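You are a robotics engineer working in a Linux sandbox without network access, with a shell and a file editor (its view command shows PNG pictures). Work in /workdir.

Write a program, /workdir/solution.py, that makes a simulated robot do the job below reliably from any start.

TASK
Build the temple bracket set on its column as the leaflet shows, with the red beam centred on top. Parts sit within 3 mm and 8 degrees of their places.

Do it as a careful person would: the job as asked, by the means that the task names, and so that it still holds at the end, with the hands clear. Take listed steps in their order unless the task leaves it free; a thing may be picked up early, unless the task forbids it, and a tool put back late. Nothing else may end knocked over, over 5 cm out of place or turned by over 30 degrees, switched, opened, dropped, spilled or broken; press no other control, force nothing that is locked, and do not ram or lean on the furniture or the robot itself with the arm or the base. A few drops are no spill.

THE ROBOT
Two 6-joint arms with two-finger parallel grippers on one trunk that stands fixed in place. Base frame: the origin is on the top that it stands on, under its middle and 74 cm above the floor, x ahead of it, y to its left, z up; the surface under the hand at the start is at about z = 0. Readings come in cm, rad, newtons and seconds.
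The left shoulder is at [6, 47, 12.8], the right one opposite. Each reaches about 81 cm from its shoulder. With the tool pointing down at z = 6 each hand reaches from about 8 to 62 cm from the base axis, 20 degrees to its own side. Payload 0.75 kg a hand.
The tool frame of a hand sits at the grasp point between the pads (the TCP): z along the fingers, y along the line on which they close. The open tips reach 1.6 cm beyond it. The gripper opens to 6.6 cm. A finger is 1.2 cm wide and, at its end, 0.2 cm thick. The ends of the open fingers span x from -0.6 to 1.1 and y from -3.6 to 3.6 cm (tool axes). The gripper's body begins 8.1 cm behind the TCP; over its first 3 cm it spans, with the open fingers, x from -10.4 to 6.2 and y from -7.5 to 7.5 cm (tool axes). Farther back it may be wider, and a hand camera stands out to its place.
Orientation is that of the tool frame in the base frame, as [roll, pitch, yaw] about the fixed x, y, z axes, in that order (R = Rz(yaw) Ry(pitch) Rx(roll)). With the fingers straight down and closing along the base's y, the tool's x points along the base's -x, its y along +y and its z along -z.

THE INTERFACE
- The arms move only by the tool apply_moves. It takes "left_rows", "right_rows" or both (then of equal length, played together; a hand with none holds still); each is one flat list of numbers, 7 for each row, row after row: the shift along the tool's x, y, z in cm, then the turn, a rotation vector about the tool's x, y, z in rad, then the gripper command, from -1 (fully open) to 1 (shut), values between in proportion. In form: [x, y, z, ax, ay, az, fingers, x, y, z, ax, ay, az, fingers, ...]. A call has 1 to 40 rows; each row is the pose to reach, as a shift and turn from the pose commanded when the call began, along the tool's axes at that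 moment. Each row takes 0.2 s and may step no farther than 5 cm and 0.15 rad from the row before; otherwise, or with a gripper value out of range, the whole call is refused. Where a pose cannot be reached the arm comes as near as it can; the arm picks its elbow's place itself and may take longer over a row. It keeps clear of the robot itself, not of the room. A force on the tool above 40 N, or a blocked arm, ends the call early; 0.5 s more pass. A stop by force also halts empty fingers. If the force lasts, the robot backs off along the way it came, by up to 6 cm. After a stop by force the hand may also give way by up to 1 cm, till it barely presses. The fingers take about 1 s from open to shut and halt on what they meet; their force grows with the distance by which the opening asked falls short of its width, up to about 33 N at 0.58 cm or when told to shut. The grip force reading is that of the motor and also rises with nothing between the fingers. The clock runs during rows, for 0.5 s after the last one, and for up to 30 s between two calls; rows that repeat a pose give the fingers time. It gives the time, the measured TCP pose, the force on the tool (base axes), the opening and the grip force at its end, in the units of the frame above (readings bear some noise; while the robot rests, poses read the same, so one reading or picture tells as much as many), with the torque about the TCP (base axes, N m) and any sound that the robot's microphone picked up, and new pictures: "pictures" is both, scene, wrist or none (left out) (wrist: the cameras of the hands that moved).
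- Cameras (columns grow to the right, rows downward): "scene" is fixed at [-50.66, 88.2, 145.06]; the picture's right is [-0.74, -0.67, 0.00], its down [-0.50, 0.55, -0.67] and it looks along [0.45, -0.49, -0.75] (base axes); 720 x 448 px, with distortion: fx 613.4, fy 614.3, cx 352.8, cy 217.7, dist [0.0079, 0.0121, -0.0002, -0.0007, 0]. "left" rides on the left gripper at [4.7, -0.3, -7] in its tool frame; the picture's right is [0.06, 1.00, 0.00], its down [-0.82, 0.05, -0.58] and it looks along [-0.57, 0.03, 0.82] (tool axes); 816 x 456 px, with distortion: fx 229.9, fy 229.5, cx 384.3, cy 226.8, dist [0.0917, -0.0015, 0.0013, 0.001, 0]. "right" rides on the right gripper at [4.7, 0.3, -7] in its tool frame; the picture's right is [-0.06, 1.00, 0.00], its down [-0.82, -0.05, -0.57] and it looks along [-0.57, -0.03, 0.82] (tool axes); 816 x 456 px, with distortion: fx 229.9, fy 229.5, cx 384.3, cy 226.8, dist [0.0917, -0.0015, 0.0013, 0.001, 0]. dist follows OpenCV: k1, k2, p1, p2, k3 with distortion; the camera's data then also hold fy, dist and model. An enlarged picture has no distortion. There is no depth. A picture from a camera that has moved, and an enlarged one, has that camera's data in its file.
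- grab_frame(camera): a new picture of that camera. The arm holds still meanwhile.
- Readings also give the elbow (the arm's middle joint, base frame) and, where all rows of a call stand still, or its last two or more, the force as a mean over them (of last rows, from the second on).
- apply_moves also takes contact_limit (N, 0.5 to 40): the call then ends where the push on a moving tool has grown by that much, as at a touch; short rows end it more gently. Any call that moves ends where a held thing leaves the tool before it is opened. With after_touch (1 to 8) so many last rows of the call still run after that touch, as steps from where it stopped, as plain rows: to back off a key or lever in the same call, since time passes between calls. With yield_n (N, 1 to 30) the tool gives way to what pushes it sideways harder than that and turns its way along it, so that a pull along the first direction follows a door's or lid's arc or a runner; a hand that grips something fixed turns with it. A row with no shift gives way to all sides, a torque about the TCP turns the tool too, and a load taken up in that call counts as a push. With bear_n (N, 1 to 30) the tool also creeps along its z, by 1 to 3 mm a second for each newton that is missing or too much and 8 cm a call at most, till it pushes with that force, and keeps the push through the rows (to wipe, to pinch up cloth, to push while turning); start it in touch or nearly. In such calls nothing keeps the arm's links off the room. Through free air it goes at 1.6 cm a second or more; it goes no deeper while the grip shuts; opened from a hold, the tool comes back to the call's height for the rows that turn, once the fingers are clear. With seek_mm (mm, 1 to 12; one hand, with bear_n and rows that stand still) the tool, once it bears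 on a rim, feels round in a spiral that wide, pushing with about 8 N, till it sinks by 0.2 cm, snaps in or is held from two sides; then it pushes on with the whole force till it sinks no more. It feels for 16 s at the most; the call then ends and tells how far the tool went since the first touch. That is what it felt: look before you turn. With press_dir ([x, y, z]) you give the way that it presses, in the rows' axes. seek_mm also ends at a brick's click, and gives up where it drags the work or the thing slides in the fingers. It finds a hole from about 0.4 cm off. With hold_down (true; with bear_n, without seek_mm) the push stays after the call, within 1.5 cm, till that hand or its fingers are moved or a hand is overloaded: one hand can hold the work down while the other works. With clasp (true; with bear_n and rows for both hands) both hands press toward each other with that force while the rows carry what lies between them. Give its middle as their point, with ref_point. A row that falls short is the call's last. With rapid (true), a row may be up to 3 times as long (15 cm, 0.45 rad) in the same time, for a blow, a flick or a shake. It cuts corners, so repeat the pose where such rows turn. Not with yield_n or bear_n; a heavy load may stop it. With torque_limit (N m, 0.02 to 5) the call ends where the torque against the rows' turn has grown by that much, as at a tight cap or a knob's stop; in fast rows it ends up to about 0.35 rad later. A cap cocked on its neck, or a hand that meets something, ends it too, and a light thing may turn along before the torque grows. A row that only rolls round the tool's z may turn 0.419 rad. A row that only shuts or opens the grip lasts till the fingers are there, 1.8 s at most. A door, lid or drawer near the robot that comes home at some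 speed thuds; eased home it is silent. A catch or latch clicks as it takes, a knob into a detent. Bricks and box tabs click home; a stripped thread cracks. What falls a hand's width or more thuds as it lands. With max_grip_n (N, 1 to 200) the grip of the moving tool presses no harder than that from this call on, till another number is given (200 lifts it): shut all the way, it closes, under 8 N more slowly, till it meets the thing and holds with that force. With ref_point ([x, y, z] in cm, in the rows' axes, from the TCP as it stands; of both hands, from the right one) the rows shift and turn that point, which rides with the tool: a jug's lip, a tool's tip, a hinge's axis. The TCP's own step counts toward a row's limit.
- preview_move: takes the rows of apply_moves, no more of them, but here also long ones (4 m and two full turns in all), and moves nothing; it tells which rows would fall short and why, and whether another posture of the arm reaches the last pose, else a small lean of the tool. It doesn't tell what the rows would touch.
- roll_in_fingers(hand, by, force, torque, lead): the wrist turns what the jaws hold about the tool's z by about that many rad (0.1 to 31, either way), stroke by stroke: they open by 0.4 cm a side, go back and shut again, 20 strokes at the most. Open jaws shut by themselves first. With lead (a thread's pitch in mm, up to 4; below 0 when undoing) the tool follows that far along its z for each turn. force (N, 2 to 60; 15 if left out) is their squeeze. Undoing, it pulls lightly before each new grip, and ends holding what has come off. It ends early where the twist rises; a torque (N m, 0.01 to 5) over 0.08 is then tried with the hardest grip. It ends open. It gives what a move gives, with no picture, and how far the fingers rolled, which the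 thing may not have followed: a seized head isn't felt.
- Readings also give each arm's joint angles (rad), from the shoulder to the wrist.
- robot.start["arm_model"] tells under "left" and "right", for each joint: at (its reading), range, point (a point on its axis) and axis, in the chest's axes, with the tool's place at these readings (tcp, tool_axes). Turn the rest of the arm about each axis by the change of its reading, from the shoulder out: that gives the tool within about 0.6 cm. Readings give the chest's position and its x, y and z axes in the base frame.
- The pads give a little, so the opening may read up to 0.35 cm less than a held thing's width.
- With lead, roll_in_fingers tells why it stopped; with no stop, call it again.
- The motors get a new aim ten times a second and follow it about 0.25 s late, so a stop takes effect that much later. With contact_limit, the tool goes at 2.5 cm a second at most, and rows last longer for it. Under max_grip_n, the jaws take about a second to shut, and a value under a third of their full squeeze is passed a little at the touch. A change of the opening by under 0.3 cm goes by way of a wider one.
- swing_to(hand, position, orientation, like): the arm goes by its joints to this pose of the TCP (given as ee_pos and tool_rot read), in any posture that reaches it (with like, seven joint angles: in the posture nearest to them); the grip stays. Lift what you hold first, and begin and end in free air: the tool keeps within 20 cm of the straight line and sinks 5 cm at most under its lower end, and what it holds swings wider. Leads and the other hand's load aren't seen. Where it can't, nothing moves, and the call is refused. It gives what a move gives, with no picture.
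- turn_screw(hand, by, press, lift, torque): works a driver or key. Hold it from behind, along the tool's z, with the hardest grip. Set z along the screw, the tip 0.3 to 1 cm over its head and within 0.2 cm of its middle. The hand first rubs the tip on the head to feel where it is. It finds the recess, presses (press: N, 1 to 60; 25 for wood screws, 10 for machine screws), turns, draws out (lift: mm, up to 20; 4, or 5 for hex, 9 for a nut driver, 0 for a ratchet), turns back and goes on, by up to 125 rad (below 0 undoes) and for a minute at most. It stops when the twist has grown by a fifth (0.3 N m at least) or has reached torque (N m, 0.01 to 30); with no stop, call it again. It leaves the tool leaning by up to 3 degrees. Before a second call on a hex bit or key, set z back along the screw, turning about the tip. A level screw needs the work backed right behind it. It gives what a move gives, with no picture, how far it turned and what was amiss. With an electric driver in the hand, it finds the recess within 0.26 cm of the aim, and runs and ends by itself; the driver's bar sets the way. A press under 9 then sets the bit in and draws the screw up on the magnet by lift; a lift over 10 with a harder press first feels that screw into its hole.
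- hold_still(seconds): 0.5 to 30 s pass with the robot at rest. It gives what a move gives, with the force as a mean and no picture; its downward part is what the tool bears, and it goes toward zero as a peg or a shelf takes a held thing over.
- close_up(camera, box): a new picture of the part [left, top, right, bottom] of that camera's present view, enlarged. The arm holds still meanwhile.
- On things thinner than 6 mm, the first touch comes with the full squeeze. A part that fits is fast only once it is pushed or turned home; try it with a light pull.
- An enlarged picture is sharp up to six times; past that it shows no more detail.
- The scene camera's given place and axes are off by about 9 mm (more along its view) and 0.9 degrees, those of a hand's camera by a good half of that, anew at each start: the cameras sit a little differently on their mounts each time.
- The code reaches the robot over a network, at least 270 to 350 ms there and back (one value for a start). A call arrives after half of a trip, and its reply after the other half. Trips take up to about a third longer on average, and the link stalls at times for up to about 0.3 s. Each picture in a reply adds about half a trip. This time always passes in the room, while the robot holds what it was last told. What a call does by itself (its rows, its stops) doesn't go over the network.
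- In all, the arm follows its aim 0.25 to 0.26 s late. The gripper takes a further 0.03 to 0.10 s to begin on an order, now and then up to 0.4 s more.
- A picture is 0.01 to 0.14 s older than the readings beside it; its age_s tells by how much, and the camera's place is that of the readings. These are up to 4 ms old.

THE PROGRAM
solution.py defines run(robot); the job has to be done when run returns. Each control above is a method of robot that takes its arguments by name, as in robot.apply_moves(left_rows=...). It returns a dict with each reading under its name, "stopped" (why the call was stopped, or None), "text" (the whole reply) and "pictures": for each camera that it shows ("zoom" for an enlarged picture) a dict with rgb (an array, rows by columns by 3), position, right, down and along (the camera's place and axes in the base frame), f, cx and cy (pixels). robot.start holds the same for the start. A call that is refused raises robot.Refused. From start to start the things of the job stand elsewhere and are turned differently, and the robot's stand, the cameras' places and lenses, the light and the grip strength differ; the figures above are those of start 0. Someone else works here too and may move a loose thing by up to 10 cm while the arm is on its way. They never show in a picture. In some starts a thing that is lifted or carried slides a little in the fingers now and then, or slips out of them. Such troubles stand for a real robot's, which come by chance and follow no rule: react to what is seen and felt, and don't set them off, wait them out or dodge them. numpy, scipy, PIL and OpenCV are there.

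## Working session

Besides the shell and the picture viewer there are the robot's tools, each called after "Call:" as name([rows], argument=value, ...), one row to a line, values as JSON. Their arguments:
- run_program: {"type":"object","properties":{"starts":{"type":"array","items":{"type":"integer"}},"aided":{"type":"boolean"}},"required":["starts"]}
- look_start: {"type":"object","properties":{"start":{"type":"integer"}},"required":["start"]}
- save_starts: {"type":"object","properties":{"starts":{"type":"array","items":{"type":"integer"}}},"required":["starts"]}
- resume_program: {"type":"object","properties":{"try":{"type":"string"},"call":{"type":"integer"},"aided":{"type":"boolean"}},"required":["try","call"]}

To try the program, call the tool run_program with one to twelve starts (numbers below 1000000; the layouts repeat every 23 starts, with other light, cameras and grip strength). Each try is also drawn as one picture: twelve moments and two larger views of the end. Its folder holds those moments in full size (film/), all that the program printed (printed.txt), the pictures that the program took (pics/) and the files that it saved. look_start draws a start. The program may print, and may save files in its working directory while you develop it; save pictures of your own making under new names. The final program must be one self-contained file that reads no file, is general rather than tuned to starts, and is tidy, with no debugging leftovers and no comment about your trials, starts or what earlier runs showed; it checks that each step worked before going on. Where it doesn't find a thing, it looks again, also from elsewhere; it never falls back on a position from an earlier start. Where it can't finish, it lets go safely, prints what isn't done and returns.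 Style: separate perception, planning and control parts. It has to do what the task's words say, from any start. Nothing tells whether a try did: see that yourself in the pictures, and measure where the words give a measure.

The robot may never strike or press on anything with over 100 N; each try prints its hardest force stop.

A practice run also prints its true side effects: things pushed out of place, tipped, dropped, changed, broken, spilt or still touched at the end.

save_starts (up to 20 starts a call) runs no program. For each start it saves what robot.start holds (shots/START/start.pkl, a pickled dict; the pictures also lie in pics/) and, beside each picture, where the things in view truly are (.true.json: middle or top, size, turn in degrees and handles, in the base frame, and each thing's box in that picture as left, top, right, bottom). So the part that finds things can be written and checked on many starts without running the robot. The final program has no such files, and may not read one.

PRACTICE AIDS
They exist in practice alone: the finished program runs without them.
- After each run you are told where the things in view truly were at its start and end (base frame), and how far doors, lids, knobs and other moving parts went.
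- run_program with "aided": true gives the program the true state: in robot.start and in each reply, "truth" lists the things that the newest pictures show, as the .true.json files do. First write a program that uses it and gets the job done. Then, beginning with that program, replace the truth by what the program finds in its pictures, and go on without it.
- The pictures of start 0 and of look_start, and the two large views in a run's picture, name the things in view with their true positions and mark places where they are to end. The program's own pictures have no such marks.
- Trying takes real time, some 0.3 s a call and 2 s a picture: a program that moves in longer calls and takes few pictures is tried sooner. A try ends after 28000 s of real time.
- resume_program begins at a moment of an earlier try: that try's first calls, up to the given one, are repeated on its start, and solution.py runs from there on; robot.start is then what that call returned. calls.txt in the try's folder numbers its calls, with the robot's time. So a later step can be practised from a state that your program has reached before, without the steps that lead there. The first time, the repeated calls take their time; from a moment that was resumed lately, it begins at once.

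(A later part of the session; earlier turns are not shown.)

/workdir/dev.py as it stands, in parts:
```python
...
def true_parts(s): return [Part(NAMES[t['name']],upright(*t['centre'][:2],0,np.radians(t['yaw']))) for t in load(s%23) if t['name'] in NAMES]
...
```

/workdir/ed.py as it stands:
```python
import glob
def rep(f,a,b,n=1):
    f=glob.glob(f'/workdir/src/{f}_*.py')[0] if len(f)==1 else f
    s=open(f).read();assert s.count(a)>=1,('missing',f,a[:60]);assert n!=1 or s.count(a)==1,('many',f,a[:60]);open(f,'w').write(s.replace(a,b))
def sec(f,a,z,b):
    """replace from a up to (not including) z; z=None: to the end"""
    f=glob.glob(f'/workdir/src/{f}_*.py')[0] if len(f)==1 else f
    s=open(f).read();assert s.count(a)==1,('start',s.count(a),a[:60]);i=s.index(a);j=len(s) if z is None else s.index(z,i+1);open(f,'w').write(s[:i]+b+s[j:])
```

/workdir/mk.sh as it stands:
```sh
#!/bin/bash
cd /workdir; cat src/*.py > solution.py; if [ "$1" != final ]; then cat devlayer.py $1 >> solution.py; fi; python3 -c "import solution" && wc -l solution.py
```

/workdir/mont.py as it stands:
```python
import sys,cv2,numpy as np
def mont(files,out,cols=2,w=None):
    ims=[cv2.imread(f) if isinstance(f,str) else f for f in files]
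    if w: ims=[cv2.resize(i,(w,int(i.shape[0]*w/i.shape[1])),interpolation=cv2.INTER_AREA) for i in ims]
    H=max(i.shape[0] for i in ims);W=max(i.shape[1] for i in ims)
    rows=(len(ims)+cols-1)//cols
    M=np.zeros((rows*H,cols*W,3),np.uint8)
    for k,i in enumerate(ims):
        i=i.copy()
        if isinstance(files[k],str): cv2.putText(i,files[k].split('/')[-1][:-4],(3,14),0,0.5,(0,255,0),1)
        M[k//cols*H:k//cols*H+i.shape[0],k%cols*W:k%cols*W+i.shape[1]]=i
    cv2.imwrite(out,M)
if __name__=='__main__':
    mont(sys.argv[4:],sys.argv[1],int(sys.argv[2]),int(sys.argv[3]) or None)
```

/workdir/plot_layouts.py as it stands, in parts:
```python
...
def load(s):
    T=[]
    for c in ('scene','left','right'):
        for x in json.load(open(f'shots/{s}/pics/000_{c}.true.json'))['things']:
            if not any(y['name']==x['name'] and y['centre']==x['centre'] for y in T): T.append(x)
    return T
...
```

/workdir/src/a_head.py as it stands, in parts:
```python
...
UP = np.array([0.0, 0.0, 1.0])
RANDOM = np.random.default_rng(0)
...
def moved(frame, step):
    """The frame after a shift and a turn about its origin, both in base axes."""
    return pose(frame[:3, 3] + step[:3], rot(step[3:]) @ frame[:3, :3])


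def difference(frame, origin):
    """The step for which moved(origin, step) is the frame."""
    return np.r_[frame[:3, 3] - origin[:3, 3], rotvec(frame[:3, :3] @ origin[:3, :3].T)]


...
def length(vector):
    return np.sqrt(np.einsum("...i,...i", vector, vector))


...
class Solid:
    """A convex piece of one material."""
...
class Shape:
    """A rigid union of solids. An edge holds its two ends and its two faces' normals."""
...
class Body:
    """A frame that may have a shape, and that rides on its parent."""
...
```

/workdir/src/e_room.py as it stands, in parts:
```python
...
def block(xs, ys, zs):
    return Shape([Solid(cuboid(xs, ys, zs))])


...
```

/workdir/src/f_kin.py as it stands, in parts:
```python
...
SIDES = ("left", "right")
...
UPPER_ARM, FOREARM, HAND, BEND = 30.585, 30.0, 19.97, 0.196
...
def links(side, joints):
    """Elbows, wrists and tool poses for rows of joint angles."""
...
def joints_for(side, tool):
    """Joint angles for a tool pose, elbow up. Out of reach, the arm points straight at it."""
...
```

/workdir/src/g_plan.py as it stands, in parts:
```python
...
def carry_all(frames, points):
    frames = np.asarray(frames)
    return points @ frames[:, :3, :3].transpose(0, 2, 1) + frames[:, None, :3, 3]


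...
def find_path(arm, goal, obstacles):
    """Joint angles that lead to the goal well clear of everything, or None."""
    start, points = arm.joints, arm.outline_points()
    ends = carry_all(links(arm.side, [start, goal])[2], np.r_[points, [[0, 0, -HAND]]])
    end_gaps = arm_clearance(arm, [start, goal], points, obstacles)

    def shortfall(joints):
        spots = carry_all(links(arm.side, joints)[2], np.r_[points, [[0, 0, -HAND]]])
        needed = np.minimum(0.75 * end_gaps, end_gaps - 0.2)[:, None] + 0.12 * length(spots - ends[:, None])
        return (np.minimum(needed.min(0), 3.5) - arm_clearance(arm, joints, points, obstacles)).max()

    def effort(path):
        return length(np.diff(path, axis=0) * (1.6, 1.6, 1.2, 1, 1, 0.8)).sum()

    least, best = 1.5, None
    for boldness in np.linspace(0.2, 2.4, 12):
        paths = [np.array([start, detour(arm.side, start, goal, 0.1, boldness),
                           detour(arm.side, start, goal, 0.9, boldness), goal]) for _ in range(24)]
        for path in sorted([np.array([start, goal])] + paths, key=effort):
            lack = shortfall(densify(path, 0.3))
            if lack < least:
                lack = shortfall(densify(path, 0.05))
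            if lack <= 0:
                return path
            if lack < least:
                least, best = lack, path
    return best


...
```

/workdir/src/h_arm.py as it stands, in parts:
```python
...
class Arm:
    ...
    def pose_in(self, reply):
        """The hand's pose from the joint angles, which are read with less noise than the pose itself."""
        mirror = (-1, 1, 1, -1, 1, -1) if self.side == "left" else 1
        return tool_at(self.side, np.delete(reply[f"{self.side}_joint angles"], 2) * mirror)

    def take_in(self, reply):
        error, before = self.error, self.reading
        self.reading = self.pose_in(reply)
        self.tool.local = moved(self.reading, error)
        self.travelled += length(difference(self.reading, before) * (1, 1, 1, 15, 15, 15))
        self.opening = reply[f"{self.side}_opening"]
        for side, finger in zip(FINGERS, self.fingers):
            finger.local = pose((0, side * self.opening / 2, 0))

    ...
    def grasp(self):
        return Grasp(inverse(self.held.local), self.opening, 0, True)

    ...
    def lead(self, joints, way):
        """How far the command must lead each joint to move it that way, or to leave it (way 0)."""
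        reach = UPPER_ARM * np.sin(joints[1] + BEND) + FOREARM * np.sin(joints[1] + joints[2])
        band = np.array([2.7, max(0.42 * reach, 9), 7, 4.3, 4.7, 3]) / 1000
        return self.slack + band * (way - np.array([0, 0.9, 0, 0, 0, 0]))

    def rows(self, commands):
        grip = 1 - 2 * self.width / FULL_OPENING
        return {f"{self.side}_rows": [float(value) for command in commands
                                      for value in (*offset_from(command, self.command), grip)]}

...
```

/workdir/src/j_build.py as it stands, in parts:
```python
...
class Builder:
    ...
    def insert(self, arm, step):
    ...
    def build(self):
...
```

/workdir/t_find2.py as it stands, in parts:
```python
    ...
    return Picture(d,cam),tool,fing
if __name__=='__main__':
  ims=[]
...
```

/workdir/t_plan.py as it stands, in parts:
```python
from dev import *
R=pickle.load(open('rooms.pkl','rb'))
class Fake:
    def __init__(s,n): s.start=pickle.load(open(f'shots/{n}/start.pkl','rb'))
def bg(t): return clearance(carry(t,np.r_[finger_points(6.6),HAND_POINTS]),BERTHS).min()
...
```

Call:
run_program(starts=[0,3,10,13,15,19])

```text
start 0: the program ran to its end; ended at 0 s after 0 calls; force stops 0; side effects: none; picture: runs/016_start0/film.png
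truly, at the start (base frame, cm): stone-footed column middle [30.9, -8.9, 4.5], turned -11.0 degrees; large bearing block middle [41.6, 7.4, 1.8], turned -155.0 degrees; short reddish arm middle [41.6, 19.6, 1.6], turned -95.0 degrees; short black arm middle [16.6, 24.0, 1.6], turned 62.0 degrees; long reddish arm middle [47.0, 24.4, 1.6], turned 96.0 degrees; long black arm middle [33.5, 23.7, 1.6], turned -102.0 degrees; small bearing block middle [49.1, -1.9, 1.2], turned -76.0 degrees; small bearing block middle [44.4, -40.7, 1.2], turned -117.0 degrees; small bearing block middle [23.5, -40.2, 1.2], turned 33.0 degrees; small bearing block middle [37.0, -31.5, 1.2], turned -53.0 degrees; small bearing block middle [13.6, -21.9, 1.2], turned -175.0 degrees; small bearing block middle [15.2, -16.3, 1.2], turned -87.0 degrees; small bearing block middle [42.9, -25.4, 1.2], turned -112.0 degrees; eave beam middle [49.8, -46.2, 1.2], turned 2.0 degrees; leaflet middle [63.7, -13.5, 13.3], turned -89.0 degrees; leaf halo middle [39.8, 40.2, 6.6], turned 0.0 degrees
truly, at the end (base frame, cm): stone-footed column middle [30.9, -8.9, 4.5], turned -11.0 degrees; large bearing block middle [41.6, 7.4, 1.8], turned -155.0 degrees; short reddish arm middle [41.6, 19.6, 1.6], turned -95.0 degrees; short black arm middle [16.6, 24.0, 1.6], turned 62.0 degrees; long reddish arm middle [47.0, 24.4, 1.6], turned 96.0 degrees; long black arm middle [33.5, 23.7, 1.6], turned -102.0 degrees; small bearing block middle [49.1, -1.9, 1.2], turned -76.0 degrees; small bearing block middle [44.4, -40.7, 1.2], turned -117.0 degrees; small bearing block middle [23.5, -40.2, 1.2], turned 33.0 degrees; small bearing block middle [37.0, -31.5, 1.2], turned -53.0 degrees; small bearing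 block middle [13.6, -21.9, 1.2], turned -175.0 degrees; small bearing block middle [15.2, -16.3, 1.2], turned -87.0 degrees; small bearing block middle [42.9, -25.4, 1.2], turned -112.0 degrees; eave beam middle [49.8, -46.2, 1.2], turned 2.0 degrees; leaflet middle [63.7, -13.5, 13.3], turned -89.0 degrees; leaf halo middle [39.8, 40.2, 6.6], turned 0.0 degrees
n g
    r=f(*a,**k)
  File "solution.py", line 2112, in advance
    self.begin()
    ~~~~~~~~~~^^
  File "solution.py", line 1948, in begin
    self.park(arm)
    ~~~~~~~~~^^^^^
  File "solution.py", line 1922, in park
    arm.travel_to(REST[arm.side], self.obstacles(arm))
    ~~~~~~~~~~~~~^^^^^^^^^^^^^^^^^^^^^^^^^^^^^^^^^^^^^
  File "solution.py", line 1504, in travel_to
    path = find_path(self, joints_for(self.side, self.reading_for(target)), obstacles + BERTHS)
  File "solution.py", line 1056, in find_path
    lack = shortfall(densify(path, 0.3))
  File "solution.py", line 1045, in shortfall
    needed = np.minimum(0.75 * end_gaps, end_gaps - 0.2)[:, None] + 0.12 * length(spots - ends[:, None])
             ~~~~~~~~~~~~~~~~~~~~~~~~~~~~~~~~~~~~~~~~~~~~~~~~~~~~~^~~~~~~~~~~~~~~~~~~~~~~~~~~~~~~~~~~~~~
ValueError: operands could not be broadcast together with shapes (2,1,194) (2,6,193)

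start 3: the program ran to its end; ended at 0 s after 0 calls; force stops 0; side effects: none; picture: runs/016_start3/film.png
truly, at the start (base frame, cm): stone-footed column middle [37.1, -4.9, 4.5], turned -86.0 degrees; large bearing block middle [23.6, -7.8, 1.8], turned -108.0 degrees; short reddish arm middle [15.9, 20.3, 1.6], turned -40.0 degrees; short black arm middle [17.0, 0.7, 1.6], turned -164.0 degrees; long reddish arm middle [37.0, 24.1, 1.6], turned 103.0 degrees; long black arm middle [48.1, -2.1, 1.6], turned -99.0 degrees; small bearing block middle [34.1, -29.3, 1.2], turned -25.0 degrees; small bearing block middle [41.6, -15.9, 1.2], turned -8.0 degrees; small bearing block middle [34.2, -23.6, 1.2], turned 174.0 degrees; small bearing block middle [21.3, -45.5, 1.2], turned -70.0 degrees; small bearing block middle [21.5, -20.4, 1.2], turned 118.0 degrees; small bearing block middle [31.3, -15.9, 1.2], turned -93.0 degrees; small bearing block middle [42.4, -47.9, 1.2], turned -99.0 degrees; eave beam middle [48.5, -32.7, 1.2], turned -92.0 degrees; lattice panel middle [39.8, 49.2, 6.5], turned 0.0 degrees; plain panel middle [39.8, 44.8, 6.5], turned 0.0 degrees
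truly, at the end (base frame, cm): stone-footed column middle [37.1, -4.9, 4.5], turned -86.0 degrees; large bearing block middle [23.6, -7.8, 1.8], turned -108.0 degrees; short reddish arm middle [15.9, 20.3, 1.6], turned -40.0 degrees; short black arm middle [17.0, 0.7, 1.6], turned -164.0 degrees; long reddish arm middle [37.0, 24.1, 1.6], turned 103.0 degrees; long black arm middle [48.1, -2.1, 1.6], turned -99.0 degrees; small bearing block middle [34.1, -29.3, 1.2], turned -25.0 degrees; small bearing block middle [41.6, -15.9, 1.2], turned -8.0 degrees; small bearing block middle [34.2, -23.6, 1.2], turned 174.0 degrees; small bearing block middle [21.3, -45.5, 1.2], turned -70.0 degrees; small bearing block middle [21.5, -20.4, 1.2], turned 118.0 degrees; small bearing block middle [31.3, -15.9, 1.2], turned -93.0 degrees; small bearing block middle [42.4, -47.9, 1.2], turned -99.0 degrees; eave beam middle [48.5, -32.7, 1.2], turned -92.0 degrees; lattice panel middle [39.8, 49.2, 6.5], turned 0.0 degrees; plain panel middle [39.8, 44.8, 6.5], turned 0.0 degrees
n g
    r=f(*a,**k)
  File "solution.py", line 2112, in advance
    self.begin()
    ~~~~~~~~~~^^
  File "solution.py", line 1948, in begin
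    self.park(arm)
    ~~~~~~~~~^^^^^
  File "solution.py", line 1922, in park
    arm.travel_to(REST[arm.side], self.obstacles(arm))
    ~~~~~~~~~~~~~^^^^^^^^^^^^^^^^^^^^^^^^^^^^^^^^^^^^^
  File "solution.py", line 1504, in travel_to
    path = find_path(self, joints_for(self.side, self.reading_for(target)), obstacles + BERTHS)
  File "solution.py", line 1056, in find_path
    lack = shortfall(densify(path, 0.3))
  File "solution.py", line 1045, in shortfall
    needed = np.minimum(0.75 * end_gaps, end_gaps - 0.2)[:, None] + 0.12 * length(spots - ends[:, None])
             ~~~~~~~~~~~~~~~~~~~~~~~~~~~~~~~~~~~~~~~~~~~~~~~~~~~~~^~~~~~~~~~~~~~~~~~~~~~~~~~~~~~~~~~~~~~
ValueError: operands could not be broadcast together with shapes (2,1,194) (2,2,193)

start 10: the program ran to its end; ended at 0 s after 0 calls; force stops 0; side effects: none; picture: runs/016_start10/film.png
truly, at the start (base frame, cm): stone-footed column middle [38.3, -16.5, 4.5], turned -54.0 degrees; large bearing block middle [29.5, 0.8, 1.8], turned 159.0 degrees; short reddish arm middle [18.0, 5.4, 1.6], turned 64.0 degrees; short black arm middle [31.9, 13.4, 1.6], turned 89.0 degrees; long reddish arm middle [37.5, 18.1, 1.6], turned 80.0 degrees; long black arm middle [45.0, 6.2, 1.6], turned -93.0 degrees; small bearing block middle [25.8, -40.3, 1.2], turned 38.0 degrees; small bearing block middle [29.2, -31.2, 1.2], turned -127.0 degrees; small bearing block middle [43.7, -29.6, 1.2], turned -120.0 degrees; small bearing block middle [18.7, -42.5, 1.2], turned -60.0 degrees; small bearing block middle [25.9, -11.6, 1.2], turned 171.0 degrees; small bearing block middle [20.1, -23.6, 1.2], turned 60.0 degrees; small bearing block middle [47.8, -47.7, 1.2], turned 16.0 degrees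; eave beam middle [31.2, -54.6, 1.2], turned 166.0 degrees; arch panel middle [34.8, 48.6, 6.5], turned 0.0 degrees; lattice panel middle [34.8, 44.2, 6.5], turned 0.0 degrees
truly, at the end (base frame, cm): stone-footed column middle [38.3, -16.5, 4.5], turned -54.0 degrees; large bearing block middle [29.5, 0.8, 1.8], turned 159.0 degrees; short reddish arm middle [18.0, 5.4, 1.6], turned 64.0 degrees; short black arm middle [31.9, 13.4, 1.6], turned 89.0 degrees; long reddish arm middle [37.5, 18.1, 1.6], turned 80.0 degrees; long black arm middle [45.0, 6.2, 1.6], turned -93.0 degrees; small bearing block middle [25.8, -40.3, 1.2], turned 38.0 degrees; small bearing block middle [29.2, -31.2, 1.2], turned -127.0 degrees; small bearing block middle [43.7, -29.6, 1.2], turned -120.0 degrees; small bearing block middle [18.7, -42.5, 1.2], turned -60.0 degrees; small bearing block middle [25.9, -11.6, 1.2], turned 171.0 degrees; small bearing block middle [20.1, -23.6, 1.2], turned 60.0 degrees; small bearing block middle [47.8, -47.7, 1.2], turned 16.0 degrees; eave beam middle [31.2, -54.6, 1.2], turned 166.0 degrees; arch panel middle [34.8, 48.6, 6.5], turned 0.0 degrees; lattice panel middle [34.8, 44.2, 6.5], turned 0.0 degrees
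n g
    r=f(*a,**k)
  File "solution.py", line 2112, in advance
    self.begin()
    ~~~~~~~~~~^^
  File "solution.py", line 1948, in begin
    self.park(arm)
    ~~~~~~~~~^^^^^
  File "solution.py", line 1922, in park
    arm.travel_to(REST[arm.side], self.obstacles(arm))
    ~~~~~~~~~~~~~^^^^^^^^^^^^^^^^^^^^^^^^^^^^^^^^^^^^^
  File "solution.py", line 1504, in travel_to
    path = find_path(self, joints_for(self.side, self.reading_for(target)), obstacles + BERTHS)
  File "solution.py", line 1056, in find_path
    lack = shortfall(densify(path, 0.3))
  File "solution.py", line 1045, in shortfall
    needed = np.minimum(0.75 * end_gaps, end_gaps - 0.2)[:, None] + 0.12 * length(spots - ends[:, None])
             ~~~~~~~~~~~~~~~~~~~~~~~~~~~~~~~~~~~~~~~~~~~~~~~~~~~~~^~~~~~~~~~~~~~~~~~~~~~~~~~~~~~~~~~~~~~
ValueError: operands could not be broadcast together with shapes (2,1,194) (2,2,193)

start 13: the program ran to its end; ended at 0 s after 0 calls; force stops 0; side effects: none; picture: runs/016_start13/film.png
truly, at the start (base frame, cm): stone-footed column middle [18.1, -8.0, 4.5], turned -27.0 degrees; large bearing block middle [14.7, 7.6, 1.8], turned 6.0 degrees; short reddish arm middle [28.8, 11.7, 1.6], turned -61.0 degrees; short black arm middle [9.7, 22.2, 1.6], turned 175.0 degrees; long reddish arm middle [48.5, 21.6, 1.6], turned 121.0 degrees; long black arm middle [34.0, -12.8, 1.6], turned 102.0 degrees; small bearing block middle [34.4, -41.3, 1.2], turned -31.0 degrees; small bearing block middle [46.9, -20.4, 1.2], turned -71.0 degrees; small bearing block middle [26.9, -38.0, 1.2], turned 6.0 degrees; small bearing block middle [32.0, -55.6, 1.2], turned -30.0 degrees; small bearing block middle [25.3, -24.0, 1.2], turned 70.0 degrees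; small bearing block middle [32.3, -31.1, 1.2], turned -144.0 degrees; small bearing block middle [43.0, -10.9, 1.2], turned 43.0 degrees; eave beam middle [43.7, -47.9, 1.2], turned 107.0 degrees; arch panel middle [39.8, 48.6, 6.5], turned 0.0 degrees; lattice panel middle [39.8, 44.2, 6.5], turned 0.0 degrees
truly, at the end (base frame, cm): stone-footed column middle [18.1, -8.0, 4.5], turned -27.0 degrees; large bearing block middle [14.7, 7.6, 1.8], turned 6.0 degrees; short reddish arm middle [28.8, 11.7, 1.6], turned -61.0 degrees; short black arm middle [9.7, 22.2, 1.6], turned 175.0 degrees; long reddish arm middle [48.5, 21.6, 1.6], turned 121.0 degrees; long black arm middle [34.0, -12.8, 1.6], turned 102.0 degrees; small bearing block middle [34.4, -41.3, 1.2], turned -31.0 degrees; small bearing block middle [46.9, -20.4, 1.2], turned -71.0 degrees; small bearing block middle [26.9, -38.0, 1.2], turned 6.0 degrees; small bearing block middle [32.0, -55.6, 1.2], turned -30.0 degrees; small bearing block middle [25.3, -24.0, 1.2], turned 70.0 degrees; small bearing block middle [32.3, -31.1, 1.2], turned -144.0 degrees; small bearing block middle [43.0, -10.9, 1.2], turned 43.0 degrees; eave beam middle [43.7, -47.9, 1.2], turned 107.0 degrees; arch panel middle [39.8, 48.6, 6.5], turned 0.0 degrees; lattice panel middle [39.8, 44.2, 6.5], turned 0.0 degrees
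n g
    r=f(*a,**k)
  File "solution.py", line 2112, in advance
    self.begin()
    ~~~~~~~~~~^^
  File "solution.py", line 1948, in begin
    self.park(arm)
    ~~~~~~~~~^^^^^
  File "solution.py", line 1922, in park
    arm.travel_to(REST[arm.side], self.obstacles(arm))
    ~~~~~~~~~~~~~^^^^^^^^^^^^^^^^^^^^^^^^^^^^^^^^^^^^^
  File "solution.py", line 1504, in travel_to
    path = find_path(self, joints_for(self.side, self.reading_for(target)), obstacles + BERTHS)
  File "solution.py", line 1056, in find_path
    lack = shortfall(densify(path, 0.3))
  File "solution.py", line 1045, in shortfall
    needed = np.minimum(0.75 * end_gaps, end_gaps - 0.2)[:, None] + 0.12 * length(spots - ends[:, None])
             ~~~~~~~~~~~~~~~~~~~~~~~~~~~~~~~~~~~~~~~~~~~~~~~~~~~~~^~~~~~~~~~~~~~~~~~~~~~~~~~~~~~~~~~~~~~
ValueError: operands could not be broadcast together with shapes (2,1,194) (2,2,193)

start 15: the program ran to its end; ended at 0 s after 0 calls; force stops 0; side effects: none; picture: runs/016_start15/film.png
truly, at the start (base frame, cm): stone-footed column middle [34.6, -6.8, 4.5], turned -66.0 degrees; large bearing block middle [19.4, 10.1, 1.8], turned -50.0 degrees; short reddish arm middle [16.0, 21.4, 1.6], turned 135.0 degrees; short black arm middle [35.3, 27.7, 1.6], turned -108.0 degrees; long reddish arm middle [42.8, 15.1, 1.6], turned -95.0 degrees; long black arm middle [48.7, 19.8, 1.6], turned 96.0 degrees; small bearing block middle [16.9, -13.4, 1.2], turned 76.0 degrees; small bearing block middle [15.3, -37.5, 1.2], turned -151.0 degrees; small bearing block middle [29.9, -44.7, 1.2], turned 146.0 degrees; small bearing block middle [18.2, -22.0, 1.2], turned -58.0 degrees; small bearing block middle [30.2, -39.1, 1.2], turned -9.0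 degrees; small bearing block middle [35.9, -23.1, 1.2], turned 109.0 degrees; small bearing block middle [45.3, -20.1, 1.2], turned 34.0 degrees; eave beam middle [47.8, -36.9, 1.2], turned -99.0 degrees; leaflet middle [63.4, -6.6, 13.3], turned -90.0 degrees; leaf halo middle [39.8, 40.2, 6.6], turned 0.0 degrees
truly, at the end (base frame, cm): stone-footed column middle [34.6, -6.8, 4.5], turned -66.0 degrees; large bearing block middle [19.4, 10.1, 1.8], turned -50.0 degrees; short reddish arm middle [16.0, 21.4, 1.6], turned 135.0 degrees; short black arm middle [35.3, 27.7, 1.6], turned -108.0 degrees; long reddish arm middle [42.8, 15.1, 1.6], turned -95.0 degrees; long black arm middle [48.7, 19.8, 1.6], turned 96.0 degrees; small bearing block middle [16.9, -13.4, 1.2], turned 76.0 degrees; small bearing block middle [15.3, -37.5, 1.2], turned -151.0 degrees; small bearing block middle [29.9, -44.7, 1.2], turned 146.0 degrees; small bearing block middle [18.2, -22.0, 1.2], turned -58.0 degrees; small bearing block middle [30.2, -39.1, 1.2], turned -9.0 degrees; small bearing block middle [35.9, -23.1, 1.2], turned 109.0 degrees; small bearing block middle [45.3, -20.1, 1.2], turned 34.0 degrees; eave beam middle [47.8, -36.9, 1.2], turned -99.0 degrees; leaflet middle [63.4, -6.6, 13.3], turned -90.0 degrees; leaf halo middle [39.8, 40.2, 6.6], turned 0.0 degrees
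n g
    r=f(*a,**k)
  File "solution.py", line 2112, in advance
    self.begin()
    ~~~~~~~~~~^^
  File "solution.py", line 1948, in begin
    self.park(arm)
    ~~~~~~~~~^^^^^
  File "solution.py", line 1922, in park
    arm.travel_to(REST[arm.side], self.obstacles(arm))
    ~~~~~~~~~~~~~^^^^^^^^^^^^^^^^^^^^^^^^^^^^^^^^^^^^^
  File "solution.py", line 1504, in travel_to
    path = find_path(self, joints_for(self.side, self.reading_for(target)), obstacles + BERTHS)
  File "solution.py", line 1056, in find_path
    lack = shortfall(densify(path, 0.3))
  File "solution.py", line 1045, in shortfall
    needed = np.minimum(0.75 * end_gaps, end_gaps - 0.2)[:, None] + 0.12 * length(spots - ends[:, None])
             ~~~~~~~~~~~~~~~~~~~~~~~~~~~~~~~~~~~~~~~~~~~~~~~~~~~~~^~~~~~~~~~~~~~~~~~~~~~~~~~~~~~~~~~~~~~
ValueError: operands could not be broadcast together with shapes (2,1,194) (2,6,193)

start 19: the program ran to its end; ended at 0 s after 0 calls; force stops 0; side effects: none; picture: runs/016_start19/film.png
truly, at the start (base frame, cm): stone-footed column middle [37.7, -17.3, 4.5], turned 81.0 degrees; large bearing block middle [21.4, 30.7, 1.8], turned -2.0 degrees; short reddish arm middle [28.5, 0.1, 1.6], turned -94.0 degrees; short black arm middle [15.6, 6.0, 1.6], turned -110.0 degrees; long reddish arm middle [42.4, 24.1, 1.6], turned -81.0 degrees; long black arm middle [49.5, 11.2, 1.6], turned 83.0 degrees; small bearing block middle [29.6, -34.0, 1.2], turned -70.0 degrees; small bearing block middle [43.9, -3.5, 1.2], turned -177.0 degrees; small bearing block middle [18.2, -15.0, 1.2], turned -102.0 degrees; small bearing block middle [21.1, -53.4, 1.2], turned 132.0 degrees; small bearing block middle [24.3, -11.1, 1.2], turned 13.0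 degrees; small bearing block middle [26.7, -18.4, 1.2], turned 42.0 degrees; small bearing block middle [43.4, -30.3, 1.2], turned -72.0 degrees; eave beam middle [49.2, -27.1, 1.2], turned 83.0 degrees; lattice panel middle [39.8, 49.2, 6.5], turned 0.0 degrees; plain panel middle [39.8, 44.7, 6.5], turned 0.0 degrees
truly, at the end (base frame, cm): stone-footed column middle [37.7, -17.3, 4.5], turned 81.0 degrees; large bearing block middle [21.4, 30.7, 1.8], turned -2.0 degrees; short reddish arm middle [28.5, 0.1, 1.6], turned -94.0 degrees; short black arm middle [15.6, 6.0, 1.6], turned -110.0 degrees; long reddish arm middle [42.4, 24.1, 1.6], turned -81.0 degrees; long black arm middle [49.5, 11.2, 1.6], turned 83.0 degrees; small bearing block middle [29.6, -34.0, 1.2], turned -70.0 degrees; small bearing block middle [43.9, -3.5, 1.2], turned -177.0 degrees; small bearing block middle [18.2, -15.0, 1.2], turned -102.0 degrees; small bearing block middle [21.1, -53.4, 1.2], turned 132.0 degrees; small bearing block middle [24.3, -11.1, 1.2], turned 13.0 degrees; small bearing block middle [26.7, -18.4, 1.2], turned 42.0 degrees; small bearing block middle [43.4, -30.3, 1.2], turned -72.0 degrees; eave beam middle [49.2, -27.1, 1.2], turned 83.0 degrees; lattice panel middle [39.8, 49.2, 6.5], turned 0.0 degrees; plain panel middle [39.8, 44.7, 6.5], turned 0.0 degrees
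n g
    r=f(*a,**k)
  File "solution.py", line 2112, in advance
    self.begin()
    ~~~~~~~~~~^^
  File "solution.py", line 1948, in begin
    self.park(arm)
    ~~~~~~~~~^^^^^
  File "solution.py", line 1922, in park
    arm.travel_to(REST[arm.side], self.obstacles(arm))
    ~~~~~~~~~~~~~^^^^^^^^^^^^^^^^^^^^^^^^^^^^^^^^^^^^^
  File "solution.py", line 1504, in travel_to
    path = find_path(self, joints_for(self.side, self.reading_for(target)), obstacles + BERTHS)
  File "solution.py", line 1056, in find_path
    lack = shortfall(densify(path, 0.3))
  File "solution.py", line 1045, in shortfall
    needed = np.minimum(0.75 * end_gaps, end_gaps - 0.2)[:, None] + 0.12 * length(spots - ends[:, None])
             ~~~~~~~~~~~~~~~~~~~~~~~~~~~~~~~~~~~~~~~~~~~~~~~~~~~~~^~~~~~~~~~~~~~~~~~~~~~~~~~~~~~~~~~~~~~
ValueError: operands could not be broadcast together with shapes (2,1,194) (2,2,193)
```

```bash
cd /workdir && export OMP_NUM_THREADS=1 OPENBLAS_NUM_THREADS=1 && python3 - <<'E'
from ed import *
rep('g',"""    ends = carry_all(links(arm.side, [start, goal])[2], np.r_[points, [[0, 0, -HAND]]])
""","""    marks = np.r_[points, [-HAND * UP] * 2]  # the wrist stands for the two links
    ends = carry_all(links(arm.side, [start, goal])[2], marks)
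""")
rep('g',"[2], np.r_[points, [[0, 0, -HAND]]])","[2], marks)")
E
cat > t_mock.py <<'E'
"""control-flow smoke test: belief = truth, dead-band arm"""
from dev import *
ROOMS=pickle.load(open('rooms.pkl','rb'))
class Mock:
    Refused=Refused
    def __init__(s,n):
        s.n=n;s.start=pickle.load(open(f'shots/{n}/start.pkl','rb'));s.r=dict(s.start);s.calls=0
    def apply_moves(s,**k):
        (key,rows),=k.items();side=key[:-5];arm=s.B.arms[SIDES.index(side)];rows=np.reshape(rows,(-1,7));s.calls+=1
        assert len(rows)<=40
        P=[np.eye(4)]+[moved(np.eye(4),r[:6]) for r in rows];q=arm.joints
        for a,b in zip(P,P[1:]):
            d=difference(b,a);assert length(d[:3])<=5 and length(d[3:])<=.15,d
            c=joints_for(side,arm.command@b);q=np.clip(q,c-arm.lead(q,1)+arm.slack,c-arm.lead(q,-1)+arm.slack)
        q=q+RANDOM.normal(0,.0006,6)
        s.r[side+'_joint angles']=np.insert(q*((-1,1,1,-1,1,-1) if side=='left' else 1),2,0)
        w=(1-rows[-1,6])*3.3;s.r[side+'_opening']=w if w>0 else (arm.opening if arm.held else s.width-.05)
        s.r.update(stopped=None,text='');return s.r
    def preview_move(s,**k): return {'text':'ok'}
def play(n,change=None):
    m=Mock(n);B=m.B=Builder(m);b=B.bench;P=true_parts(n)
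    if change: change(P)
    w,_,l=ROOMS[n];w=w.copy();w[1,3]=min(w[1,3],-59)
    b.room=[Body(block((0,30),(-150,150),(-1,150)),w),Body(Shape([Solid([(back,y,z) for back,z in[(0,0),(16,26.5),(19.5,0)] for y in(-22,22)])]),l)]
    def survey(*a,**k): b.loose+=P;P.clear()
    b.survey=survey
    for f in 'measure_room calibrate scan sight sight_held sight_structure find_structure'.split(): setattr(b,f,lambda *a,**k:True)
    close=B.close_on
    def close_on(mv): m.width=mv.grasp.width;close(mv)
    B.close_on=close_on;t=time.process_time();B.build();print(n,'built',len(b.built),'calls',m.calls,'%.0fs'%(time.process_time()-t))
if __name__=='__main__':
    for n in sys.argv[1:]: play(int(n))
E
./mk.sh; python3 t_mock.py 0 & python3 t_mock.py 15; wait
```

```text
2241 solution.py
0 built 14 calls 221 5s
15 built 14 calls 232 6s
```

Call:
run_program(starts=[0,3,10,13,15,19])

```text
start 0: the program ran to its end; ended at 1107 s after 733 calls; force stops 0; side effects: none; picture: runs/017_start0/film.png
truly, at the start (base frame, cm): stone-footed column middle [30.9, -8.9, 4.5], turned -11.0 degrees; large bearing block middle [41.6, 7.4, 1.8], turned -155.0 degrees; short reddish arm middle [41.6, 19.6, 1.6], turned -95.0 degrees; short black arm middle [16.6, 24.0, 1.6], turned 62.0 degrees; long reddish arm middle [47.0, 24.4, 1.6], turned 96.0 degrees; long black arm middle [33.5, 23.7, 1.6], turned -102.0 degrees; small bearing block middle [49.1, -1.9, 1.2], turned -76.0 degrees; small bearing block middle [44.4, -40.7, 1.2], turned -117.0 degrees; small bearing block middle [23.5, -40.2, 1.2], turned 33.0 degrees; small bearing block middle [37.0, -31.5, 1.2], turned -53.0 degrees; small bearing block middle [13.6, -21.9, 1.2], turned -175.0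 degrees; small bearing block middle [15.2, -16.3, 1.2], turned -87.0 degrees; small bearing block middle [42.9, -25.4, 1.2], turned -112.0 degrees; eave beam middle [49.8, -46.2, 1.2], turned 2.0 degrees; leaflet middle [63.7, -13.5, 13.3], turned -89.0 degrees; leaf halo middle [39.8, 40.2, 6.6], turned 0.0 degrees
truly, at the end (base frame, cm): stone-footed column middle [30.9, -8.9, 4.5], turned -11.0 degrees; large bearing block middle [30.9, -8.9, 9.6], turned 169.0 degrees; short reddish arm middle [30.8, -8.9, 11.4], turned 169.0 degrees; short black arm middle [30.9, -9.0, 11.4], turned -101.0 degrees; long reddish arm middle [30.8, -9.0, 15.3], turned 169.0 degrees; long black arm middle [30.8, -9.0, 15.3], turned 79.0 degrees; small bearing block middle [31.8, -3.8, 13.6], turned -101.0 degrees; small bearing block middle [36.0, -10.0, 13.6], turned -11.0 degrees; small bearing block middle [34.8, -9.7, 16.4], turned -11.0 degrees; small bearing block middle [22.0, -7.3, 17.4], turned -11.0 degrees; small bearing block middle [30.8, -9.0, 17.5], turned -11.0 degrees; small bearing block middle [29.8, -14.2, 13.6], turned 79.0 degrees; small bearing block middle [25.7, -8.0, 13.5], turned -11.0 degrees; eave beam middle [49.8, -46.2, 1.2], turned 2.0 degrees; plain panel middle [39.8, 44.8, 6.5], turned 0.0 degrees; leaf halo middle [39.8, 40.2, 6.6], turned 0.0 degrees
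Setback: the large block is not where it was
Setback: the small block and its seat do not show clearly
Setback: the small block does not show on the structure
Setback: a small block is not to be seen
Setback: a small block is not to be seen
Setback: a small block is not to be seen
Setback: a small block is not to be seen
Setback: a small block is not to be seen
Setback: the small block is not where it was
Setback: a small block is not to be seen
Setback: the small block is not where it was
Setback: a small block is not to be seen
Not done: small block, red beam

start 3: the program ran to its end; ended at 752 s after 564 calls; force stops 0; side effects: none; picture: runs/017_start3/film.png
truly, at the start (base frame, cm): stone-footed column middle [37.1, -4.9, 4.5], turned -86.0 degrees; large bearing block middle [23.6, -7.8, 1.8], turned -108.0 degrees; short reddish arm middle [15.9, 20.3, 1.6], turned -40.0 degrees; short black arm middle [17.0, 0.7, 1.6], turned -164.0 degrees; long reddish arm middle [37.0, 24.1, 1.6], turned 103.0 degrees; long black arm middle [48.1, -2.1, 1.6], turned -99.0 degrees; small bearing block middle [34.1, -29.3, 1.2], turned -25.0 degrees; small bearing block middle [41.6, -15.9, 1.2], turned -8.0 degrees; small bearing block middle [34.2, -23.6, 1.2], turned 174.0 degrees; small bearing block middle [21.3, -45.5, 1.2], turned -70.0 degrees; small bearing block middle [21.5, -20.4, 1.2], turned 118.0 degrees; small bearing block middle [31.3, -15.9, 1.2], turned -93.0 degrees; small bearing block middle [42.4, -47.9, 1.2], turned -99.0 degrees; eave beam middle [48.5, -32.7, 1.2], turned -92.0 degrees; lattice panel middle [39.8, 49.2, 6.5], turned 0.0 degrees; plain panel middle [39.8, 44.8, 6.5], turned 0.0 degrees
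truly, at the end (base frame, cm): stone-footed column middle [37.1, -4.9, 4.5], turned -86.0 degrees; large bearing block middle [37.1, -4.9, 9.6], turned -86.0 degrees; short reddish arm middle [37.1, -4.9, 11.4], turned -86.0 degrees; short black arm middle [37.1, -4.9, 11.4], turned 4.0 degrees; long reddish arm middle [37.0, -5.0, 15.3], turned -86.0 degrees; long black arm middle [37.0, -5.0, 15.3], turned -176.0 degrees; small bearing block middle [37.4, -10.2, 13.5], turned -86.0 degrees; small bearing block middle [31.8, -5.3, 13.6], turned -176.0 degrees; small bearing block middle [36.7, 0.3, 13.5], turned 94.0 degrees; small bearing block middle [37.6, -14.0, 17.4], turned -86.0 degrees; small bearing block middle [37.0, -5.0, 17.4], turned -86.0 degrees; small bearing block middle [42.3, -4.6, 13.6], turned -176.0 degrees; small bearing block middle [36.5, 3.9, 17.4], turned 94.0 degrees; eave beam middle [37.1, -5.0, 18.8], turned 94.0 degrees; plain panel middle [39.8, 44.8, 6.5], turned 0.0 degrees; lattice panel middle [39.8, 49.2, 6.5], turned 0.0 degrees
Setback: the small block does not show under the hand
Setback: the small block is not where it was

start 10: the program ran to its end; ended at 644 s after 465 calls; force stops 0; side effects: none; picture: runs/017_start10/film.png
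truly, at the start (base frame, cm): stone-footed column middle [38.3, -16.5, 4.5], turned -54.0 degrees; large bearing block middle [29.5, 0.8, 1.8], turned 159.0 degrees; short reddish arm middle [18.0, 5.4, 1.6], turned 64.0 degrees; short black arm middle [31.9, 13.4, 1.6], turned 89.0 degrees; long reddish arm middle [37.5, 18.1, 1.6], turned 80.0 degrees; long black arm middle [45.0, 6.2, 1.6], turned -93.0 degrees; small bearing block middle [25.8, -40.3, 1.2], turned 38.0 degrees; small bearing block middle [29.2, -31.2, 1.2], turned -127.0 degrees; small bearing block middle [43.7, -29.6, 1.2], turned -120.0 degrees; small bearing block middle [18.7, -42.5, 1.2], turned -60.0 degrees; small bearing block middle [25.9, -11.6, 1.2], turned 171.0 degrees; small bearing block middle [20.1, -23.6, 1.2], turned 60.0 degrees; small bearing block middle [47.8, -47.7, 1.2], turned 16.0 degrees; eave beam middle [31.2, -54.6, 1.2], turned 166.0 degrees; arch panel middle [34.8, 48.6, 6.5], turned 0.0 degrees; lattice panel middle [34.8, 44.2, 6.5], turned 0.0 degrees
truly, at the end (base frame, cm): stone-footed column middle [38.3, -16.5, 4.5], turned -54.0 degrees; large bearing block middle [38.2, -16.5, 9.6], turned -54.0 degrees; short reddish arm middle [38.2, -16.5, 11.4], turned -54.0 degrees; short black arm middle [38.2, -16.5, 11.4], turned 36.0 degrees; long reddish arm middle [38.2, -16.6, 15.3], turned 126.0 degrees; long black arm middle [38.2, -16.7, 15.3], turned -144.0 degrees; small bearing block middle [32.9, -9.3, 17.4], turned 126.0 degrees; small bearing block middle [35.1, -12.2, 13.5], turned -54.0 degrees; small bearing block middle [42.5, -13.4, 13.6], turned -144.0 degrees; small bearing block middle [18.7, -42.5, 1.2], turned -60.0 degrees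; small bearing block middle [33.9, -19.7, 13.6], turned -144.0 degrees; small bearing block middle [41.3, -20.8, 13.6], turned 126.0 degrees; small bearing block middle [38.1, -16.7, 17.5], turned 126.0 degrees; eave beam middle [31.2, -54.6, 1.2], turned 166.0 degrees; arch panel middle [34.8, 48.6, 6.5], turned 0.0 degrees; lattice panel middle [34.8, 44.2, 6.5], turned 0.0 degrees
Setback: the small block cannot be taken
Setback: the small block cannot be taken
Setback: the small block cannot be taken
Setback: the small block cannot be taken
Setback: the small block cannot be taken
Setback: the small block cannot be taken
Setback: the small block cannot be taken
Setback: the small block cannot be taken
Setback: the small block cannot be taken
Setback: the small block cannot be taken
Not done: small block, red beam

start 13: the program ran to its end; ended at 693 s after 501 calls; force stops 0; side effects: none; picture: runs/017_start13/film.png
truly, at the start (base frame, cm): stone-footed column middle [18.1, -8.0, 4.5], turned -27.0 degrees; large bearing block middle [14.7, 7.6, 1.8], turned 6.0 degrees; short reddish arm middle [28.8, 11.7, 1.6], turned -61.0 degrees; short black arm middle [9.7, 22.2, 1.6], turned 175.0 degrees; long reddish arm middle [48.5, 21.6, 1.6], turned 121.0 degrees; long black arm middle [34.0, -12.8, 1.6], turned 102.0 degrees; small bearing block middle [34.4, -41.3, 1.2], turned -31.0 degrees; small bearing block middle [46.9, -20.4, 1.2], turned -71.0 degrees; small bearing block middle [26.9, -38.0, 1.2], turned 6.0 degrees; small bearing block middle [32.0, -55.6, 1.2], turned -30.0 degrees; small bearing block middle [25.3, -24.0, 1.2], turned 70.0 degrees; small bearing block middle [32.3, -31.1, 1.2], turned -144.0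 degrees; small bearing block middle [43.0, -10.9, 1.2], turned 43.0 degrees; eave beam middle [43.7, -47.9, 1.2], turned 107.0 degrees; arch panel middle [39.8, 48.6, 6.5], turned 0.0 degrees; lattice panel middle [39.8, 44.2, 6.5], turned 0.0 degrees
truly, at the end (base frame, cm): stone-footed column middle [18.1, -8.0, 4.5], turned -27.0 degrees; large bearing block middle [18.1, -8.1, 9.6], turned -116.0 degrees; short reddish arm middle [18.1, -8.1, 11.4], turned -27.0 degrees; short black arm middle [18.1, -8.1, 11.4], turned -117.0 degrees; long reddish arm middle [18.2, -8.1, 15.3], turned 153.0 degrees; long black arm middle [18.1, -8.1, 15.3], turned -117.0 degrees; small bearing block middle [22.8, -10.5, 13.5], turned -27.0 degrees; small bearing block middle [18.2, -8.2, 17.4], turned -27.0 degrees; small bearing block middle [10.1, -4.1, 17.4], turned -27.0 degrees; small bearing block middle [26.2, -12.2, 17.4], turned -27.0 degrees; small bearing block middle [15.7, -12.9, 13.6], turned 63.0 degrees; small bearing block middle [20.5, -3.4, 13.6], turned -117.0 degrees; small bearing block middle [13.4, -5.7, 13.5], turned -27.0 degrees; eave beam middle [18.2, -8.2, 18.8], turned 153.0 degrees; arch panel middle [39.8, 48.6, 6.5], turned 0.0 degrees; lattice panel middle [39.8, 44.2, 6.5], turned 0.0 degrees
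Setback: the small block is not where it was

start 15: the program ran to its end; ended at 861 s after 605 calls; force stops 0; side effects: none; picture: runs/017_start15/film.png
truly, at the start (base frame, cm): stone-footed column middle [34.6, -6.8, 4.5], turned -66.0 degrees; large bearing block middle [19.4, 10.1, 1.8], turned -50.0 degrees; short reddish arm middle [16.0, 21.4, 1.6], turned 135.0 degrees; short black arm middle [35.3, 27.7, 1.6], turned -108.0 degrees; long reddish arm middle [42.8, 15.1, 1.6], turned -95.0 degrees; long black arm middle [48.7, 19.8, 1.6], turned 96.0 degrees; small bearing block middle [16.9, -13.4, 1.2], turned 76.0 degrees; small bearing block middle [15.3, -37.5, 1.2], turned -151.0 degrees; small bearing block middle [29.9, -44.7, 1.2], turned 146.0 degrees; small bearing block middle [18.2, -22.0, 1.2], turned -58.0 degrees; small bearing block middle [30.2, -39.1, 1.2], turned -9.0 degrees; small bearing block middle [35.9, -23.1, 1.2], turned 109.0 degrees; small bearing block middle [45.3, -20.1, 1.2], turned 34.0 degrees; eave beam middle [47.8, -36.9, 1.2], turned -99.0 degrees; leaflet middle [63.4, -6.6, 13.3], turned -90.0 degrees; leaf halo middle [39.8, 40.2, 6.6], turned 0.0 degrees
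truly, at the end (base frame, cm): stone-footed column middle [34.6, -6.8, 4.5], turned -66.0 degrees; large bearing block middle [34.7, -6.8, 9.6], turned 24.0 degrees; short reddish arm middle [34.7, -6.8, 11.4], turned 114.0 degrees; short black arm middle [34.7, -6.8, 11.4], turned -155.0 degrees; long reddish arm middle [34.7, -6.7, 15.3], turned -66.0 degrees; long black arm middle [34.7, -6.7, 15.3], turned 25.0 degrees; small bearing block middle [32.6, -1.9, 13.5], turned 114.0 degrees; small bearing block middle [38.4, -14.9, 17.4], turned 114.0 degrees; small bearing block middle [36.9, -11.6, 13.5], turned 114.0 degrees; small bearing block middle [31.0, 1.5, 17.4], turned 114.0 degrees; small bearing block middle [34.7, -6.7, 17.4], turned -66.0 degrees; small bearing block middle [29.8, -9.0, 13.5], turned -155.0 degrees; small bearing block middle [39.5, -4.5, 13.6], turned 25.0 degrees; eave beam middle [34.8, -6.7, 18.8], turned -66.0 degrees; plain panel middle [39.8, 44.8, 6.5], turned 0.0 degrees; lattice panel middle [39.8, 49.2, 6.5], turned 0.0 degrees
Setback: the small block is not where it was

start 19: the program ran to its end; ended at 993 s after 620 calls; force stops 0; side effects: none; picture: runs/017_start19/film.png
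truly, at the start (base frame, cm): stone-footed column middle [37.7, -17.3, 4.5], turned 81.0 degrees; large bearing block middle [21.4, 30.7, 1.8], turned -2.0 degrees; short reddish arm middle [28.5, 0.1, 1.6], turned -94.0 degrees; short black arm middle [15.6, 6.0, 1.6], turned -110.0 degrees; long reddish arm middle [42.4, 24.1, 1.6], turned -81.0 degrees; long black arm middle [49.5, 11.2, 1.6], turned 83.0 degrees; small bearing block middle [29.6, -34.0, 1.2], turned -70.0 degrees; small bearing block middle [43.9, -3.5, 1.2], turned -177.0 degrees; small bearing block middle [18.2, -15.0, 1.2], turned -102.0 degrees; small bearing block middle [21.1, -53.4, 1.2], turned 132.0 degrees; small bearing block middle [24.3, -11.1, 1.2], turned 13.0 degrees; small bearing block middle [26.7, -18.4, 1.2], turned 42.0 degrees; small bearing block middle [43.4, -30.3, 1.2], turned -72.0 degrees; eave beam middle [49.2, -27.1, 1.2], turned 83.0 degrees; lattice panel middle [39.8, 49.2, 6.5], turned 0.0 degrees; plain panel middle [39.8, 44.7, 6.5], turned 0.0 degrees
truly, at the end (base frame, cm): stone-footed column middle [37.7, -17.3, 4.5], turned 81.0 degrees; large bearing block middle [37.7, -17.2, 9.6], turned 81.0 degrees; short reddish arm middle [37.6, -17.2, 11.4], turned -99.0 degrees; short black arm middle [37.7, -17.2, 11.5], turned 171.0 degrees; long reddish arm middle [40.4, -17.7, 14.7], turned -99.0 degrees; long black arm middle [12.0, -9.3, 0.9], turned 51.0 degrees; small bearing block middle [38.2, -22.7, 13.4], turned -99.0 degrees; small bearing block middle [43.9, -3.5, 1.2], turned -177.0 degrees; small bearing block middle [18.2, -15.0, 1.2], turned -102.0 degrees; small bearing block middle [21.1, -53.4, 1.2], turned 132.0 degrees; small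 bearing block middle [39.8, -12.2, 13.4], turned 81.0 degrees; small bearing block middle [32.6, -16.5, 13.8], turned 171.0 degrees; small bearing block middle [43.1, -18.1, 13.5], turned -9.0 degrees; eave beam middle [49.2, -27.1, 1.2], turned 83.0 degrees; plain panel middle [39.8, 44.7, 6.5], turned 0.0 degrees; lattice panel middle [39.8, 49.2, 6.5], turned 0.0 degrees
Setback: the small block is not where it was
Setback: the left arm was stopped: stopped in row 1 (left hand): the held thing left the tool; the commanded pose is now the measured one
Setback: the long black arm and its seat do not show clearly
Setback: the long black arm and its seat do not show clearly
Setback: the long black arm and its seat do not show clearly
Setback: the long black arm and its seat do not show clearly
Setback: the right arm was stopped: stopped in row 8 (right hand): the held thing left the tool; the commanded pose is now the measured one
Setback: a long black arm is not to be seen
Setback: a long black arm is not to be seen
Setback: a long black arm is not to be seen
Setback: a long black arm is not to be seen
Setback: a long black arm is not to be seen
Not done: long black arm, small block, small block, small block, red beam
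```

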